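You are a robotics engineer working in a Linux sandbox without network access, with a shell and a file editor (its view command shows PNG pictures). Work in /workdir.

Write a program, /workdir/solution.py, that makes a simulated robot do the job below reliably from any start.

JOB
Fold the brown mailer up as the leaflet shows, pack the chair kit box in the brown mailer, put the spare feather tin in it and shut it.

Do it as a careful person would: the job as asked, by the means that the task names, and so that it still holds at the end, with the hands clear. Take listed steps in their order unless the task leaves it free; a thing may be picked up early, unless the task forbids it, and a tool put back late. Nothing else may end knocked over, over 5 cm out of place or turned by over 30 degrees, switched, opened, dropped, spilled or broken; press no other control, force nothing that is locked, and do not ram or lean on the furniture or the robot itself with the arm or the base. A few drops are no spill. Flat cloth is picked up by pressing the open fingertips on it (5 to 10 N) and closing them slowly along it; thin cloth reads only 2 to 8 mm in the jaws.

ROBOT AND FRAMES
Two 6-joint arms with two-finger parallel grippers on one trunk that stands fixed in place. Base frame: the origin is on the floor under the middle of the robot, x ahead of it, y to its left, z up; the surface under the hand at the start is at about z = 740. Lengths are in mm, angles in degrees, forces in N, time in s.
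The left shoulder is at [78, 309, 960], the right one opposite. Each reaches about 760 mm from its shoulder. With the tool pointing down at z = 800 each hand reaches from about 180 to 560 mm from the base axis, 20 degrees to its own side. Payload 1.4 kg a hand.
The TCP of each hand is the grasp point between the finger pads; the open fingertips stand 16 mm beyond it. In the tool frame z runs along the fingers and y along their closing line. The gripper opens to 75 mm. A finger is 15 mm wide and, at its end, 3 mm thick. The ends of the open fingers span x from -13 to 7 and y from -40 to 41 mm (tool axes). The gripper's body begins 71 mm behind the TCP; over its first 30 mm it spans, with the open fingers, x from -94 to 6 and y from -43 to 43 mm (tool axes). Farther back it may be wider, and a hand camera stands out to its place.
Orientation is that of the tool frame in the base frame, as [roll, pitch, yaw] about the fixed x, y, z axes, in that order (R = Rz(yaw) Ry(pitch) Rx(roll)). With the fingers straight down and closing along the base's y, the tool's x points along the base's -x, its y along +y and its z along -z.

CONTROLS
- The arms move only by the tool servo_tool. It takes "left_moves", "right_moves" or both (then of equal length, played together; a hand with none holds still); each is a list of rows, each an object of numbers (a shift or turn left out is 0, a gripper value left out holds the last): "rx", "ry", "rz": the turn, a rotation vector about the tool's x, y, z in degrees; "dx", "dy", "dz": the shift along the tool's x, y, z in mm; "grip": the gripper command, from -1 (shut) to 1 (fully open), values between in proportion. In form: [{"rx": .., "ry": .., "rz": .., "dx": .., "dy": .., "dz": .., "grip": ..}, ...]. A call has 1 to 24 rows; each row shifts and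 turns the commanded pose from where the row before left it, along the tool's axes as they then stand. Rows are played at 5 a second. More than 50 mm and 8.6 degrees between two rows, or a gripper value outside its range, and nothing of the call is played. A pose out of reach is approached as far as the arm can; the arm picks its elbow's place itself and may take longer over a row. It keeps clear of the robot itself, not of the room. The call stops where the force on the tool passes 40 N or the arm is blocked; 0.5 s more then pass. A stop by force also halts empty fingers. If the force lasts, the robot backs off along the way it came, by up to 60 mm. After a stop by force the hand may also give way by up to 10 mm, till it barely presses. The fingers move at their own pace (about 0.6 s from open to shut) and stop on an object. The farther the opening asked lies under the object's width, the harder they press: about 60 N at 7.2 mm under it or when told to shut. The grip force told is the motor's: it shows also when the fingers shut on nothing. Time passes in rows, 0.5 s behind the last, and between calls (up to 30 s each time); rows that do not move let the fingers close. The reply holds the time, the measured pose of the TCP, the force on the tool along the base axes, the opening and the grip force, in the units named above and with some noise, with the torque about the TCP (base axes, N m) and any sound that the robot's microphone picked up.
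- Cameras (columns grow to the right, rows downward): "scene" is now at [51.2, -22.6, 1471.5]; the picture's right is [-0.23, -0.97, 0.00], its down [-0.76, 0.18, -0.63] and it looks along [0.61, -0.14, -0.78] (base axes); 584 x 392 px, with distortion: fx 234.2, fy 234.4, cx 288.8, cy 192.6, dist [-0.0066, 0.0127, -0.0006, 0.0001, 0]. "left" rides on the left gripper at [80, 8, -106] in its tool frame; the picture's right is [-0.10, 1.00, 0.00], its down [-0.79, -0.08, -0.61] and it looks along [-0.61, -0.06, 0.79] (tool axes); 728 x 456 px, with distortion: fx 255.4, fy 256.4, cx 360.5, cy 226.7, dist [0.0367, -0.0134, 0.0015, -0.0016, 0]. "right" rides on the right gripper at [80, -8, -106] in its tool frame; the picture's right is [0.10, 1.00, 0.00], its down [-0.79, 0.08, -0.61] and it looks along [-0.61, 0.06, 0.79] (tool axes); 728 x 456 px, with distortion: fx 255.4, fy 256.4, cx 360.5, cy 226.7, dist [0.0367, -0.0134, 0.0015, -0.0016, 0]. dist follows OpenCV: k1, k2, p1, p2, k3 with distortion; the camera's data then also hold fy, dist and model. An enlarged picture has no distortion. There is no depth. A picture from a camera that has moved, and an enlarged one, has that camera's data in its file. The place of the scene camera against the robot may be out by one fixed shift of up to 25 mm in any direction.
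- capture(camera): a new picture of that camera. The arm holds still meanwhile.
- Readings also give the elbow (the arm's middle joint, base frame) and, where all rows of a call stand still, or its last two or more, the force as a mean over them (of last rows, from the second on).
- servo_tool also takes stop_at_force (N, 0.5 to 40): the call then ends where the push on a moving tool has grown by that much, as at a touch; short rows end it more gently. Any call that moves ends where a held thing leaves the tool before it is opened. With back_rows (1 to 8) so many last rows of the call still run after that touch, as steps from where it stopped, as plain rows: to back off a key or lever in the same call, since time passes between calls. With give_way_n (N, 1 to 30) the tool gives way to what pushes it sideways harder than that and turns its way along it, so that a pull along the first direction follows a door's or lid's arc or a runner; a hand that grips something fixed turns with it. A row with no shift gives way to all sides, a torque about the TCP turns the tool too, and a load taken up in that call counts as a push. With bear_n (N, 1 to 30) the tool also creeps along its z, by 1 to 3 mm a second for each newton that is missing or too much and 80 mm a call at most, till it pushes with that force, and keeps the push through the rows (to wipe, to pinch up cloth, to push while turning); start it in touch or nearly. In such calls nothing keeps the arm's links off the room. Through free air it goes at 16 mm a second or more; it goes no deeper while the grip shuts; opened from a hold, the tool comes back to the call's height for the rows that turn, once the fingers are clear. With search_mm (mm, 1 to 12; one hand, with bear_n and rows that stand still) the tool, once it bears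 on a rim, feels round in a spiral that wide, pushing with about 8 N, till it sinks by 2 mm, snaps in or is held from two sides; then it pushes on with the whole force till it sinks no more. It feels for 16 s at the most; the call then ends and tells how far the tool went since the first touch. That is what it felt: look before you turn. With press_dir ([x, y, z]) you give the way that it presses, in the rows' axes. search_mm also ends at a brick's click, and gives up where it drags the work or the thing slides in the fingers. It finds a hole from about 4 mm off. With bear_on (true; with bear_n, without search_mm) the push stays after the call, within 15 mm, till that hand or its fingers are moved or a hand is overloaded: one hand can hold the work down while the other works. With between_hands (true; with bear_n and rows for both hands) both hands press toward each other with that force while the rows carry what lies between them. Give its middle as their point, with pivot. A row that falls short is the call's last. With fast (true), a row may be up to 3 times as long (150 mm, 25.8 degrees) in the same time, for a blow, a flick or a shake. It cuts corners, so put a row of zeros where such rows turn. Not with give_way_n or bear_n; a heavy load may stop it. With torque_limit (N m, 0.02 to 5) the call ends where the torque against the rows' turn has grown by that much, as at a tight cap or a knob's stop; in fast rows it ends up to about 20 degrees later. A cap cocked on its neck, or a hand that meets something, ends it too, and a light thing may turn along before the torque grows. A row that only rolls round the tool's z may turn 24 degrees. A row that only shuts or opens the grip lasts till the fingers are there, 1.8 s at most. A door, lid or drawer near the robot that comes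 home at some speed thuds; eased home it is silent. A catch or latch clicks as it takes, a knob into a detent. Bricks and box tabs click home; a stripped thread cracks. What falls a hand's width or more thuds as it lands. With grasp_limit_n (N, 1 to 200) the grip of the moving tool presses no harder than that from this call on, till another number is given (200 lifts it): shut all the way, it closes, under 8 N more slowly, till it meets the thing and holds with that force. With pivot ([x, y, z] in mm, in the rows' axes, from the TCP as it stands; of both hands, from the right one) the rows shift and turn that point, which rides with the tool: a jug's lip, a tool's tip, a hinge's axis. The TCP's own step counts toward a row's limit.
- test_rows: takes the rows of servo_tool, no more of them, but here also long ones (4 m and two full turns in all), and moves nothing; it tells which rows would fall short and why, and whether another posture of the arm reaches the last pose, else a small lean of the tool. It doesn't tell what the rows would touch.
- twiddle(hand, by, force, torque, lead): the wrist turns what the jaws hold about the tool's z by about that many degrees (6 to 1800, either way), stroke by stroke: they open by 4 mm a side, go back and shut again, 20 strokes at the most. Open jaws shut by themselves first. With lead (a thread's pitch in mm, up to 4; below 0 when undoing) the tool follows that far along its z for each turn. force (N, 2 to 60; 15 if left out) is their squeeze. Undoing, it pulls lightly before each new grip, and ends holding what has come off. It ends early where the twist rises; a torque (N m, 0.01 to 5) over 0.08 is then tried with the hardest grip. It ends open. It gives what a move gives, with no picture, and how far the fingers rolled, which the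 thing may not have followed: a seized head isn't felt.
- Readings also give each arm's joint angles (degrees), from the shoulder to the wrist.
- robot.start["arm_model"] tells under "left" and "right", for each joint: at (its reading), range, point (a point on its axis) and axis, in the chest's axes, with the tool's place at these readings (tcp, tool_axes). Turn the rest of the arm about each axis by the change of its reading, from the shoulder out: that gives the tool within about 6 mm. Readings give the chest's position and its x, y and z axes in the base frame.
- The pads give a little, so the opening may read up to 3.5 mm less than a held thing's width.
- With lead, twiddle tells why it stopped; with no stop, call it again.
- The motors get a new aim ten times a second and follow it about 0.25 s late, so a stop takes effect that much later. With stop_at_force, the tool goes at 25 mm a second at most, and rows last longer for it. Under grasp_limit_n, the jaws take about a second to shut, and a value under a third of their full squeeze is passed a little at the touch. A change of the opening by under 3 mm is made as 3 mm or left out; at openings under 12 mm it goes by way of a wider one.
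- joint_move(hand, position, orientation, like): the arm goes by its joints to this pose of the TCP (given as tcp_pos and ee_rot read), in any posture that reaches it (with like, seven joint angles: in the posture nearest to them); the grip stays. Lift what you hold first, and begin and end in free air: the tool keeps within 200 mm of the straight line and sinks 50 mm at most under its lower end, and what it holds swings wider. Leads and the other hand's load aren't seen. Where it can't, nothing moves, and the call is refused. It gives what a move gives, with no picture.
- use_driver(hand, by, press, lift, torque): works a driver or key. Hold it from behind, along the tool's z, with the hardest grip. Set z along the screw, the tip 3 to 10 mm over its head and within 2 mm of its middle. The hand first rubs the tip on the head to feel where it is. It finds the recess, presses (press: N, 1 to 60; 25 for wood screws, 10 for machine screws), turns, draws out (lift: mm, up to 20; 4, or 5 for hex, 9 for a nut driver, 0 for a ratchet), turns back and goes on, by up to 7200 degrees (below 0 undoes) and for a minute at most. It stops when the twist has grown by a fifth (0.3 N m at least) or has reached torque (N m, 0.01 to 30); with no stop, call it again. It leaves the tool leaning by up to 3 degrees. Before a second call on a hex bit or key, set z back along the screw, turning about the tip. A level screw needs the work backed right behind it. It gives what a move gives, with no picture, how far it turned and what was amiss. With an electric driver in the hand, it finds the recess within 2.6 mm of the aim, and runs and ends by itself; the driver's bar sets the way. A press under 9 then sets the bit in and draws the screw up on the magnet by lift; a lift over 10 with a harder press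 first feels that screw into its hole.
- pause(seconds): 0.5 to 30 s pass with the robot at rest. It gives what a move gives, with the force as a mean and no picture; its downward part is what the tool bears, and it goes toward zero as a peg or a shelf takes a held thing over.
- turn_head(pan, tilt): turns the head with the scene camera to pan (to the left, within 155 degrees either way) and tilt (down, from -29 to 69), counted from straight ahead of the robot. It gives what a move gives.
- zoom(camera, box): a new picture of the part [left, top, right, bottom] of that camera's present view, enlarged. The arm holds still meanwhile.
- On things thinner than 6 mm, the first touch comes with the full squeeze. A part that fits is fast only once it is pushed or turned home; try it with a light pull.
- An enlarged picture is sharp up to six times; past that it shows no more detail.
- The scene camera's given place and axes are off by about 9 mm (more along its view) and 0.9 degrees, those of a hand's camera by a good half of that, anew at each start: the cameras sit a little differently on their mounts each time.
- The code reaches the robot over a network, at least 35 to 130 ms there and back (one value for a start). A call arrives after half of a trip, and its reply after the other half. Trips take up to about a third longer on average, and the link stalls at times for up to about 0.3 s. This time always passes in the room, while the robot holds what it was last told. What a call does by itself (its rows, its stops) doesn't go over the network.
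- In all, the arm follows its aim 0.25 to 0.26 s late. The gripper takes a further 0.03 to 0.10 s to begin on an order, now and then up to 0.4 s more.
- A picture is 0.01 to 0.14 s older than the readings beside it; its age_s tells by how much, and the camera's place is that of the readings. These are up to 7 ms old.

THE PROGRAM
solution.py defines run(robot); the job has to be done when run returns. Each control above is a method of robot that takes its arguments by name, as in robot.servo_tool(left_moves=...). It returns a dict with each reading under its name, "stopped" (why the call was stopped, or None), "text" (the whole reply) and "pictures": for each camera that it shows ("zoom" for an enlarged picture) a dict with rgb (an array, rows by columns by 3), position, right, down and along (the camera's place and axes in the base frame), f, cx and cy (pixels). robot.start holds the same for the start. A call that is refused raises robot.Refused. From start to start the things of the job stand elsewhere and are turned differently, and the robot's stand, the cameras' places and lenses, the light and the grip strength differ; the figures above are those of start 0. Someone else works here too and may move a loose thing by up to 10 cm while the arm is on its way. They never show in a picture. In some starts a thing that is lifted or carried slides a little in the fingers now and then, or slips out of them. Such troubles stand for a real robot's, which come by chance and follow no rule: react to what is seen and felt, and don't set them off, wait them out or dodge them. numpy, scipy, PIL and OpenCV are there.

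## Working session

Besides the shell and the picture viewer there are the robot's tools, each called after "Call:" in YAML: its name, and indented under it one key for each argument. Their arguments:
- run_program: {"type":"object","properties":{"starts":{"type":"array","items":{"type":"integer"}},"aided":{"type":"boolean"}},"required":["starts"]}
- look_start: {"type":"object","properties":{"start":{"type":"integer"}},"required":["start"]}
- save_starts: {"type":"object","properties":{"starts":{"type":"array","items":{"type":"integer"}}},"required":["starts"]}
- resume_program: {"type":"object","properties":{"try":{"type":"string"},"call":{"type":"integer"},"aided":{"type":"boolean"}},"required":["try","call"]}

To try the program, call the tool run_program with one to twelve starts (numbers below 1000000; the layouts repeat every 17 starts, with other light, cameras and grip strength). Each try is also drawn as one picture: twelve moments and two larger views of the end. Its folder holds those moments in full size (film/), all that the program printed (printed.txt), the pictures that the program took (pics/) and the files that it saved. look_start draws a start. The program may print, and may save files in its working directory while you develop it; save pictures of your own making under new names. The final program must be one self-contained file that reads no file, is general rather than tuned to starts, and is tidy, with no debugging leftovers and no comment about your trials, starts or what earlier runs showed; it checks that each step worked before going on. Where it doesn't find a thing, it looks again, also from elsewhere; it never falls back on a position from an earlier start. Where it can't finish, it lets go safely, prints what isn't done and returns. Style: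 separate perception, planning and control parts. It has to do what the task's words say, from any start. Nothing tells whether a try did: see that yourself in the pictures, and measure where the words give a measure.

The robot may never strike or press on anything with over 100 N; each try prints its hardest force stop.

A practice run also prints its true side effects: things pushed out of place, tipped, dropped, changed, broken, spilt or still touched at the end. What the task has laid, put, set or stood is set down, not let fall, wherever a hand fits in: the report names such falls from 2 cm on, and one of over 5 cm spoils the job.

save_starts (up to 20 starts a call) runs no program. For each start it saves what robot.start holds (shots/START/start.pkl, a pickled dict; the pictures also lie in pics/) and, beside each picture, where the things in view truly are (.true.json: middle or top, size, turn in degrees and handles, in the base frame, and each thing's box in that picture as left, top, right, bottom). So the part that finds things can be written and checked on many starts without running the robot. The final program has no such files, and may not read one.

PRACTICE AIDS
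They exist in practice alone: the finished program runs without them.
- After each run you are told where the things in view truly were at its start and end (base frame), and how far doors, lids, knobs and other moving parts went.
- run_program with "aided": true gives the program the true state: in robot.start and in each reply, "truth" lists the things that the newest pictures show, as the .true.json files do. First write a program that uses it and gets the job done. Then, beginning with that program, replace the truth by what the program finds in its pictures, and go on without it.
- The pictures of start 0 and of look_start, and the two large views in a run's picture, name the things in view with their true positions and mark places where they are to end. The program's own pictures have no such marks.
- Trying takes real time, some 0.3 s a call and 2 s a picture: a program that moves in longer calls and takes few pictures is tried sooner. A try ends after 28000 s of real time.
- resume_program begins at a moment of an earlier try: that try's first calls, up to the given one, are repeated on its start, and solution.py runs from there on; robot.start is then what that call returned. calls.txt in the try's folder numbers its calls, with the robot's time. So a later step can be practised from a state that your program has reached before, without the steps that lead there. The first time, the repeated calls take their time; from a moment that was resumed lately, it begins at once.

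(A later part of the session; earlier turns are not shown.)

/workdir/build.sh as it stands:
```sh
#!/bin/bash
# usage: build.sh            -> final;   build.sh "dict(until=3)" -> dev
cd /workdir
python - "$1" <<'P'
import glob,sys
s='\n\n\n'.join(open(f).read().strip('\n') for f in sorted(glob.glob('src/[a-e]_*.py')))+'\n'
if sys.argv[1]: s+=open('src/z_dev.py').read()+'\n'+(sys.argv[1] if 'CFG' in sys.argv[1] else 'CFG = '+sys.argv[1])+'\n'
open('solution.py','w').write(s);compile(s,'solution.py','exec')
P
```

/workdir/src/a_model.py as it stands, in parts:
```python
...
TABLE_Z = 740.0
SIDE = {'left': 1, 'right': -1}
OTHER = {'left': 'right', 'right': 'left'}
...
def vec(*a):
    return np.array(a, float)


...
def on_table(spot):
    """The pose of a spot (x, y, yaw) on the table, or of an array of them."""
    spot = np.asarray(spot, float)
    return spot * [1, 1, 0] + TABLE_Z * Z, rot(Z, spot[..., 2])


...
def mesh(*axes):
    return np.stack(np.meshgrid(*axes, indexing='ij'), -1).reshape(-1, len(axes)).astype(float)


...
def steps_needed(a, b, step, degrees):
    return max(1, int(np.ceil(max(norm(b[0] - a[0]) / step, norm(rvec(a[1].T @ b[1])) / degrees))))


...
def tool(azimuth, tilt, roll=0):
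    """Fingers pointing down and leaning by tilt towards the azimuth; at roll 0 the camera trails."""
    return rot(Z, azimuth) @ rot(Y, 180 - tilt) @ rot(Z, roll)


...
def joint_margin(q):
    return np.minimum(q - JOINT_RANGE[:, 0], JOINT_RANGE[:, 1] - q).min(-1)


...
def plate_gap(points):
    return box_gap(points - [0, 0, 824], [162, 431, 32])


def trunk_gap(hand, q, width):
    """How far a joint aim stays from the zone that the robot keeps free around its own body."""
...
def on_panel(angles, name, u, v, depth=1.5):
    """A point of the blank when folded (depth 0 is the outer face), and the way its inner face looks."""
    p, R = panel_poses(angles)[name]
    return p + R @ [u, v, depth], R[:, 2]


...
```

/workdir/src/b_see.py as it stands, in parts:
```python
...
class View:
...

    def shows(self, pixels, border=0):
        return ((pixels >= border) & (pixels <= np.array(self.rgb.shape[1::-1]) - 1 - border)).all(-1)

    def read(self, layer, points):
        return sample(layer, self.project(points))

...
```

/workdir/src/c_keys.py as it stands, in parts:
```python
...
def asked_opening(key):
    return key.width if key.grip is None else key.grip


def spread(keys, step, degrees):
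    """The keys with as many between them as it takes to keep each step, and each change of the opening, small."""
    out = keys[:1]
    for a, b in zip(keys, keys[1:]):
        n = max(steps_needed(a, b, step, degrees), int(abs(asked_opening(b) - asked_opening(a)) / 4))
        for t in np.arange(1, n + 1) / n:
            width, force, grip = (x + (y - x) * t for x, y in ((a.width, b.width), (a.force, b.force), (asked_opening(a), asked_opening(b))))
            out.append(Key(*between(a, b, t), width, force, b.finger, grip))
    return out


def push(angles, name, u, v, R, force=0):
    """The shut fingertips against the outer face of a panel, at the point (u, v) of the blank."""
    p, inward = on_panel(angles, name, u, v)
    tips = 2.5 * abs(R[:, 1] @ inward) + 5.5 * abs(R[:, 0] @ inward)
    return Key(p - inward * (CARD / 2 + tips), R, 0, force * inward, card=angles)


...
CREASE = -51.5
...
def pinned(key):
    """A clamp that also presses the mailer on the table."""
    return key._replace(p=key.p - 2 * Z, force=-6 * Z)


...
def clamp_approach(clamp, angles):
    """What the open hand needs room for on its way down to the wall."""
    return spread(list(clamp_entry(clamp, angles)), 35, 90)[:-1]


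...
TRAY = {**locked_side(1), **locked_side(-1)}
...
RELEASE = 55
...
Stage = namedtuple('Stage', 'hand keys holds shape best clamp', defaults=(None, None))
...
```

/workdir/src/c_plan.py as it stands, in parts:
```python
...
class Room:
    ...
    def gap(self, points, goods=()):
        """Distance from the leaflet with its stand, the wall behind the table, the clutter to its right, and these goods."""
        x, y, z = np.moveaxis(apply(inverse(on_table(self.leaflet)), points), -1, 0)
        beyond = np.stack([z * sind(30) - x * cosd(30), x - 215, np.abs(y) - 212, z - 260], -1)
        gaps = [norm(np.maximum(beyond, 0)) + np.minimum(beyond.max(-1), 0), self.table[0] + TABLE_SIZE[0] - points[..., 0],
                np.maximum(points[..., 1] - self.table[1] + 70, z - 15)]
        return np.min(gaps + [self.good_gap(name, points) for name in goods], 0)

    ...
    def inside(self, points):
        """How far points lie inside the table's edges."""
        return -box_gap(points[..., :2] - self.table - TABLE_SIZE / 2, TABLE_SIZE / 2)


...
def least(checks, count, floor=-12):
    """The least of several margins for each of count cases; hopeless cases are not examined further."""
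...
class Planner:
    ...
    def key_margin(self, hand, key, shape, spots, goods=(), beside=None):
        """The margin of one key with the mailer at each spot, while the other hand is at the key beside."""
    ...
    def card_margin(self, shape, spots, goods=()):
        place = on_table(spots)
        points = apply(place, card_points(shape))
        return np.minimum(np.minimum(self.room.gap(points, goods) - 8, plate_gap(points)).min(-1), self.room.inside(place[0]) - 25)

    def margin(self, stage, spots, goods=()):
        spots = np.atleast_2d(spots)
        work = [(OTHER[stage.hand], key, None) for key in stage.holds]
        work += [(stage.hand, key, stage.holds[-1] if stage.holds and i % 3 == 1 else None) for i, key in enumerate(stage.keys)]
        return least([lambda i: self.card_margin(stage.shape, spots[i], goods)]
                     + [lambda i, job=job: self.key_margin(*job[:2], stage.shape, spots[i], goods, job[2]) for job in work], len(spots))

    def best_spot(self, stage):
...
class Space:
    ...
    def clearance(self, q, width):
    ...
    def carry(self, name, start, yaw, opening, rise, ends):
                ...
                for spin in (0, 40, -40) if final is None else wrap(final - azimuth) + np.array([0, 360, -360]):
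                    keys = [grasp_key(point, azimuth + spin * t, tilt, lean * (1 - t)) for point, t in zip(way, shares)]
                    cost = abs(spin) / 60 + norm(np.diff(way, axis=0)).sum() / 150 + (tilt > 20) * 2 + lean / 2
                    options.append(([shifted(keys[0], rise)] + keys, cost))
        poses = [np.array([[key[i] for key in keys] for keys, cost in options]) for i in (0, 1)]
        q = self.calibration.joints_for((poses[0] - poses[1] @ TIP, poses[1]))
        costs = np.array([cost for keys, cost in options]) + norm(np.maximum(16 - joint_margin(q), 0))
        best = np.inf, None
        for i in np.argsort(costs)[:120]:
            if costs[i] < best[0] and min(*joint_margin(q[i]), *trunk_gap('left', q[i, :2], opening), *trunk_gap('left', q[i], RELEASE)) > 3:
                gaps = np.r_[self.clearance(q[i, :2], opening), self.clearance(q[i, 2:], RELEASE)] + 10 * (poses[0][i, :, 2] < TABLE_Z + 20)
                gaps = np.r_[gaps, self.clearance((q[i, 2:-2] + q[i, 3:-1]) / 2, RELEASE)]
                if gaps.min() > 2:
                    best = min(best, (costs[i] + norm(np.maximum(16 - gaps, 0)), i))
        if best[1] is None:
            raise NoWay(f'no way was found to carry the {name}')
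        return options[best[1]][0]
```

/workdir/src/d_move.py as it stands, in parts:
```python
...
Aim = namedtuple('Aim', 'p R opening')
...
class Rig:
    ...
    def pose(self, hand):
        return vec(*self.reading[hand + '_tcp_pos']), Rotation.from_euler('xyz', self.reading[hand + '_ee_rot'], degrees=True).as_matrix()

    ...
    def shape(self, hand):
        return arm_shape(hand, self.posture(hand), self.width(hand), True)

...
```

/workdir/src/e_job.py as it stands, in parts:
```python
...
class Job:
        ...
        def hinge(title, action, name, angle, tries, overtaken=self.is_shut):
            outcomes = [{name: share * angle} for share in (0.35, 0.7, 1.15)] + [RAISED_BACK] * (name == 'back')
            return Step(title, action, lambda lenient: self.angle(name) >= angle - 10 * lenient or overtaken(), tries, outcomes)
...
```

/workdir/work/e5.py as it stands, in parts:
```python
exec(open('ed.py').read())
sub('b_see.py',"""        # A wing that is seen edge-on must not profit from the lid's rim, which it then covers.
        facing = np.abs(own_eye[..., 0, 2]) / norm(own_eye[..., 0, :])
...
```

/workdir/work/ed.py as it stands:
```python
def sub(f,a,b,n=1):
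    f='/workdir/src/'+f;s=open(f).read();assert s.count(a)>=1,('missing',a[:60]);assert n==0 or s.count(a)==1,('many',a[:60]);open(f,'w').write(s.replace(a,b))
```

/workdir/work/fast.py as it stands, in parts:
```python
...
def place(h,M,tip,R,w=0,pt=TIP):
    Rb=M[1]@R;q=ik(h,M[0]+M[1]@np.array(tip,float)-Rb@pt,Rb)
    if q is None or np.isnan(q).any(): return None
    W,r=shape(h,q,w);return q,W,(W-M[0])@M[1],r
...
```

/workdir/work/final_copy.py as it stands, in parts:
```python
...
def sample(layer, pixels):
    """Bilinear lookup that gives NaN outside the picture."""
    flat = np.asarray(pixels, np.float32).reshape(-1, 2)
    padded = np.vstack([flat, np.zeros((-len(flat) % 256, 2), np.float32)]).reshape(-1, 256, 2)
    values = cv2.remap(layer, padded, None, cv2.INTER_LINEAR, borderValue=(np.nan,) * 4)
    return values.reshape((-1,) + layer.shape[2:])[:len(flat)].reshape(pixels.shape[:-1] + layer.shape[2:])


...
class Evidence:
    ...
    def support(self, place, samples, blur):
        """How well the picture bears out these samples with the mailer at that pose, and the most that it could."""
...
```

```bash
cd /workdir/work; python - <<'P'
exec(open('ed.py').read())
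sub('b_see.py','''    def shows(self, pixels, border=0):
        return ((pixels >= border) & (pixels <= np.array(self.rgb.shape[1::-1]) - 1 - border)).all(-1)

''','')
P
cd ../src; awk 'length>130 {print FILENAME":"FNR": "$0}' [a-e]_*.py
```

```text
a_model.py:376:     return {'back': 2.5, **wings, **dict.fromkeys(names, reach), **dict.fromkeys(('lid', 'tuck'), reach if creased else reach / 5)}
b_see.py:322:             + np.where(rim & ~backed, table_out * sample(self.card, inside) - 0.6 * sample(self.stray_card, outside), -0.5 * table_out * ~rim)
b_see.py:339:         score = np.concatenate([picture.support(on_table(part), samples, blur)[0] for part in np.array_split(spots, 1 + len(spots) // 500)])
b_see.py:352:     mixes += [{parent: 1, child: ratio} for parent, child, ratio in (('back', 'lid', -1.4), ('back', 'lid', -1), ('lid', 'tuck', -1))
c_keys.py:48:             width, force, grip = (x + (y - x) * t for x, y in ((a.width, b.width), (a.force, b.force), (asked_opening(a), asked_opening(b))))
c_keys.py:201:     return [push({'back': a}, 'back', 101.5, -88, tool(110, 40, 130), force) for a, force in ((angle - 18, 0), (angle, 2), (98, 2))]
c_keys.py:223:             keys.append(push({**angles, name: angle}, name, end * (height - CREASE), s * 135, tool(-s * azimuth, tilt, -s * roll), force))
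c_keys.py:307:             keys.append(push({**angles, 'lid': angles['lid'] + lead, name: angle}, name, 170.5, s * (92.3 + out), tool(-s * 50, 66), force))
c_keys.py:314:         return on_panel({**TRAY, 'back': 89, 'lid': lid, 'tuck': tuck}, 'tuck' if along > 0 else 'lid', 216.3 + along, 0, -clear)[0]
c_keys.py:376:         stages[name] = Stage(OTHER[clamp.hand], keys, [*holds, clamp_approach(clamp, shape)[-1], pinned(clamp.key)], shape, best, clamp)
c_plan.py:10: SPOT_SEARCH = mesh(range(-70, 71, 14), range(-270, 141, 22), range(-21, 29, 7)), mesh(range(-9, 10, 3), range(-15, 16, 5), range(-4, 5, 2))
c_plan.py:87:         return np.minimum(np.minimum(self.room.gap(points, goods) - 8, plate_gap(points)).min(-1), self.room.inside(place[0]) - 25)
c_plan.py:94:                      + [lambda i, job=job: self.key_margin(*job[:2], stage.shape, spots[i], goods, job[2]) for job in work], len(spots))
c_plan.py:170:         vias = (start + goal) / 2 + mesh(range(-60, 61, 30), range(-100, 101, 40), np.array([-0.5, -0.25, 0, 0.25, 0.5]) * (goal - start)[2])
c_plan.py:178:         """Widely differing joint angles from which a hand's camera sees the flat blank past its fingers, in an order with short ways."""
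c_plan.py:221:         return np.min([(gaps - radii).min(-1) - self.doubt, (other - radii[some]).min(-1) - 18, trunk_gap(self.hand, q, width) + 4], 0)
c_plan.py:277:             if costs[i] < best[0] and min(*joint_margin(q[i]), *trunk_gap('left', q[i, :2], opening), *trunk_gap('left', q[i], RELEASE)) > 3:
c_plan.py:278:                 gaps = np.r_[self.clearance(q[i, :2], opening), self.clearance(q[i, 2:], RELEASE)] + 10 * (poses[0][i, :, 2] < TABLE_Z + 20)
d_move.py:29:         return vec(*self.reading[hand + '_tcp_pos']), Rotation.from_euler('xyz', self.reading[hand + '_ee_rot'], degrees=True).as_matrix()
d_move.py:62:                 self.aims = {h: Aim(*self.pose(h), min(self.aims[h].opening, self.width(h)) if h == hand else holding.opening) for h in SIDE}
e_job.py:47:             steps += [hinge(f'fold the {side} {ear} in', partial(self.fold_ear, (ear, s)), (ear, s), 72, 5) for ear in ('front ear', 'back ear')]
```

```bash
cd /workdir/work; python - <<'P'
exec(open('ed.py').read())
sub('a_model.py',"""    return {'back': 2.5, **wings, **dict.fromkeys(names, reach), **dict.fromkeys(('lid', 'tuck'), reach if creased else reach / 5)}""",
"""    lid = dict.fromkeys(('lid', 'tuck'), reach if creased else reach / 5)
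    return {'back': 2.5, **wings, **dict.fromkeys(names, reach), **lid}""")
sub('b_see.py',"""        score = np.where(rim, 1, 0.4) * (edge - 0.3) - sample(self.table, inside) \\
            + np.where(rim & ~backed, table_out * sample(self.card, inside) - 0.6 * sample(self.stray_card, outside), -0.5 * table_out * ~rim)
""","""        outline = table_out * sample(self.card, inside) - 0.6 * sample(self.stray_card, outside)
        score = np.where(rim, 1, 0.4) * (edge - 0.3) - sample(self.table, inside) \\
            + np.where(rim & ~backed, outline, -0.5 * table_out * ~rim)
""")
sub('b_see.py',"""        score = np.concatenate([picture.support(on_table(part), samples, blur)[0] for part in np.array_split(spots, 1 + len(spots) // 500)])
""","""        parts = np.array_split(spots, 1 + len(spots) // 500)
        score = np.concatenate([picture.support(on_table(part), samples, blur)[0] for part in parts])
""")
sub('b_see.py',"""    mixes += [{parent: 1, child: ratio} for parent, child, ratio in (('back', 'lid', -1.4), ('back', 'lid', -1), ('lid', 'tuck', -1))
              if parent in loose and child in loose]
""","""    mixes += [mix for mix in ({'back': 1, 'lid': -1.4}, {'back': 1, 'lid': -1}, {'lid': 1, 'tuck': -1}) if set(mix) <= set(loose)]
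""")
sub('c_keys.py',"""        n = max(steps_needed(a, b, step, degrees), int(abs(asked_opening(b) - asked_opening(a)) / 4))
        for t in np.arange(1, n + 1) / n:
            width, force, grip = (x + (y - x) * t for x, y in ((a.width, b.width), (a.force, b.force), (asked_opening(a), asked_opening(b))))
""","""        grips = asked_opening(a), asked_opening(b)
        n = max(steps_needed(a, b, step, degrees), int(np.ptp(grips) / 4))
        for t in np.arange(1, n + 1) / n:
            width, force, grip = (x + (y - x) * t for x, y in ((a.width, b.width), (a.force, b.force), grips))
""")
sub('c_keys.py',"""    return [push({'back': a}, 'back', 101.5, -88, tool(110, 40, 130), force) for a, force in ((angle - 18, 0), (angle, 2), (98, 2))]
""","""    R = tool(110, 40, 130)
    return [push({'back': a}, 'back', 101.5, -88, R, force) for a, force in ((angle - 18, 0), (angle, 2), (98, 2))]
""")
sub('c_keys.py',"""            keys.append(push({**angles, name: angle}, name, end * (height - CREASE), s * 135, tool(-s * azimuth, tilt, -s * roll), force))
""","""            R = tool(-s * azimuth, tilt, -s * roll)
            keys.append(push({**angles, name: angle}, name, end * (height - CREASE), s * 135, R, force))
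""")
sub('c_keys.py',"""            keys.append(push({**angles, 'lid': angles['lid'] + lead, name: angle}, name, 170.5, s * (92.3 + out), tool(-s * 50, 66), force))
""","""            shape = {**angles, 'lid': angles['lid'] + lead, name: angle}
            keys.append(push(shape, name, 170.5, s * (92.3 + out), tool(-s * 50, 66), force))
""")
sub('c_keys.py',"""        return on_panel({**TRAY, 'back': 89, 'lid': lid, 'tuck': tuck}, 'tuck' if along > 0 else 'lid', 216.3 + along, 0, -clear)[0]
""","""        shape = {**TRAY, 'back': 89, 'lid': lid, 'tuck': tuck}
        return on_panel(shape, 'tuck' if along > 0 else 'lid', 216.3 + along, 0, -clear)[0]
""")
sub('c_keys.py',"""        stages[name] = Stage(OTHER[clamp.hand], keys, [*holds, clamp_approach(clamp, shape)[-1], pinned(clamp.key)], shape, best, clamp)
""","""        holds = [*holds, clamp_approach(clamp, shape)[-1], pinned(clamp.key)]
        stages[name] = Stage(OTHER[clamp.hand], keys, holds, shape, best, clamp)
""")
sub('c_plan.py',"""SPOT_SEARCH = mesh(range(-70, 71, 14), range(-270, 141, 22), range(-21, 29, 7)), mesh(range(-9, 10, 3), range(-15, 16, 5), range(-4, 5, 2))
""","""SPOT_SEARCH = (mesh(range(-70, 71, 14), range(-270, 141, 22), range(-21, 29, 7)),
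               mesh(range(-9, 10, 3), range(-15, 16, 5), range(-4, 5, 2)))
""")
sub('c_plan.py',"""        return np.minimum(np.minimum(self.room.gap(points, goods) - 8, plate_gap(points)).min(-1), self.room.inside(place[0]) - 25)
""","""        gap = np.minimum(self.room.gap(points, goods) - 8, plate_gap(points)).min(-1)
        return np.minimum(gap, self.room.inside(place[0]) - 25)
""")
sub('c_plan.py',"""        return least([lambda i: self.card_margin(stage.shape, spots[i], goods)]
                     + [lambda i, job=job: self.key_margin(*job[:2], stage.shape, spots[i], goods, job[2]) for job in work], len(spots))
""","""        checks = [lambda i, job=job: self.key_margin(*job[:2], stage.shape, spots[i], goods, job[2]) for job in work]
        return least([lambda i: self.card_margin(stage.shape, spots[i], goods)] + checks, len(spots))
""")
sub('c_plan.py',"""        vias = (start + goal) / 2 + mesh(range(-60, 61, 30), range(-100, 101, 40), np.array([-0.5, -0.25, 0, 0.25, 0.5]) * (goal - start)[2])
""","""        vias = (start + goal) / 2 + mesh(range(-60, 61, 30), range(-100, 101, 40), np.linspace(-0.5, 0.5, 5) * (goal - start)[2])
""")
sub('c_plan.py','''"""Widely differing joint angles from which a hand's camera sees the flat blank past its fingers, in an order with short ways."""''',
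'''"""Widely differing joint angles from which a hand's camera sees the flat blank, in an order with short ways."""''')
sub('c_plan.py',"""        return np.min([(gaps - radii).min(-1) - self.doubt, (other - radii[some]).min(-1) - 18, trunk_gap(self.hand, q, width) + 4], 0)
""","""        return np.min([(gaps - radii).min(-1) - self.doubt, (other - radii[some]).min(-1) - 18,
                       trunk_gap(self.hand, q, width) + 4], 0)
""")
sub('c_plan.py',"""        for i in np.argsort(costs)[:120]:
            if costs[i] < best[0] and min(*joint_margin(q[i]), *trunk_gap('left', q[i, :2], opening), *trunk_gap('left', q[i], RELEASE)) > 3:
                gaps = np.r_[self.clearance(q[i, :2], opening), self.clearance(q[i, 2:], RELEASE)] + 10 * (poses[0][i, :, 2] < TABLE_Z + 20)
                gaps = np.r_[gaps, self.clearance((q[i, 2:-2] + q[i, 3:-1]) / 2, RELEASE)]
""","""        for i in np.argsort(costs)[:120]:
            if costs[i] >= best[0]:
                break
            if min(*joint_margin(q[i]), *trunk_gap('left', q[i, :2], opening), *trunk_gap('left', q[i], RELEASE)) > 3:
                gaps = np.r_[self.clearance(q[i, :2], opening), self.clearance(q[i, 2:], RELEASE)]
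                on_floor = poses[0][i, :, 2] < TABLE_Z + 20
                gaps = np.r_[gaps + 10 * on_floor, self.clearance((q[i, 2:-2] + q[i, 3:-1]) / 2, RELEASE)]
""")
sub('d_move.py',"""        return vec(*self.reading[hand + '_tcp_pos']), Rotation.from_euler('xyz', self.reading[hand + '_ee_rot'], degrees=True).as_matrix()
""","""        orientation = Rotation.from_euler('xyz', self.reading[hand + '_ee_rot'], degrees=True)
        return vec(*self.reading[hand + '_tcp_pos']), orientation.as_matrix()
""")
sub('d_move.py',"""                self.aims = {h: Aim(*self.pose(h), min(self.aims[h].opening, self.width(h)) if h == hand else holding.opening) for h in SIDE}
""","""                self.aims[hand] = Aim(*self.pose(hand), min(batch[-1].opening, self.width(hand)))
                self.aims[OTHER[hand]] = Aim(*self.pose(OTHER[hand]), holding.opening)
""")
sub('e_job.py',"""            steps += [hinge(f'fold the {side} {ear} in', partial(self.fold_ear, (ear, s)), (ear, s), 72, 5) for ear in ('front ear', 'back ear')]
""","""            steps += [hinge(f'fold the {side} {ear} in', partial(self.fold_ear, (ear, s)), (ear, s), 72, 5)
                      for ear in ('front ear', 'back ear')]
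""")
P
cd ..; ./build.sh; awk 'length>130' solution.py | wc -l; cp solution.py work/final_copy.py; OFF="8 4" timeout 560 work/sweep.sh "0 1 2 3 4 5 6 7 8" "9 10 11 12 13 14 15 16" >/dev/null; grep -o "todo.*" work/m_[ab].txt; grep -i -c trouble work/m_[ab].txt
```

```text
0
work/m_a.txt:todo 0 t=695 n=229 cpu 39 
work/m_a.txt:todo 0 t=723 n=236 cpu 42 
work/m_a.txt:todo 0 t=748 n=249 cpu 48 
work/m_a.txt:todo 0 t=699 n=231 cpu 46 
work/m_a.txt:todo 0 t=702 n=234 cpu 40 
work/m_a.txt:todo 0 t=746 n=251 cpu 46 
work/m_a.txt:todo 0 t=755 n=247 cpu 58 
work/m_a.txt:todo 0 t=692 n=226 cpu 40 
work/m_a.txt:todo 0 t=735 n=237 cpu 41 
work/m_b.txt:todo 0 t=725 n=240 cpu 62 
work/m_b.txt:todo 0 t=767 n=254 cpu 41 
work/m_b.txt:todo 0 t=795 n=265 cpu 67 
work/m_b.txt:todo 0 t=831 n=274 cpu 56 
work/m_b.txt:todo 0 t=776 n=255 cpu 50 
work/m_b.txt:todo 0 t=700 n=231 cpu 43 
work/m_b.txt:todo 0 t=770 n=257 cpu 45 {'card': (4, array([ -4., 201.,  57.]))}
work/m_b.txt:todo 0 t=744 n=248 cpu 44 
work/m_a.txt:0
work/m_b.txt:0
```

```bash
cd /workdir; cp solution.py work/final_v2.py; ./build.sh "dict(fails=12)"
```

```text
(no output)
```

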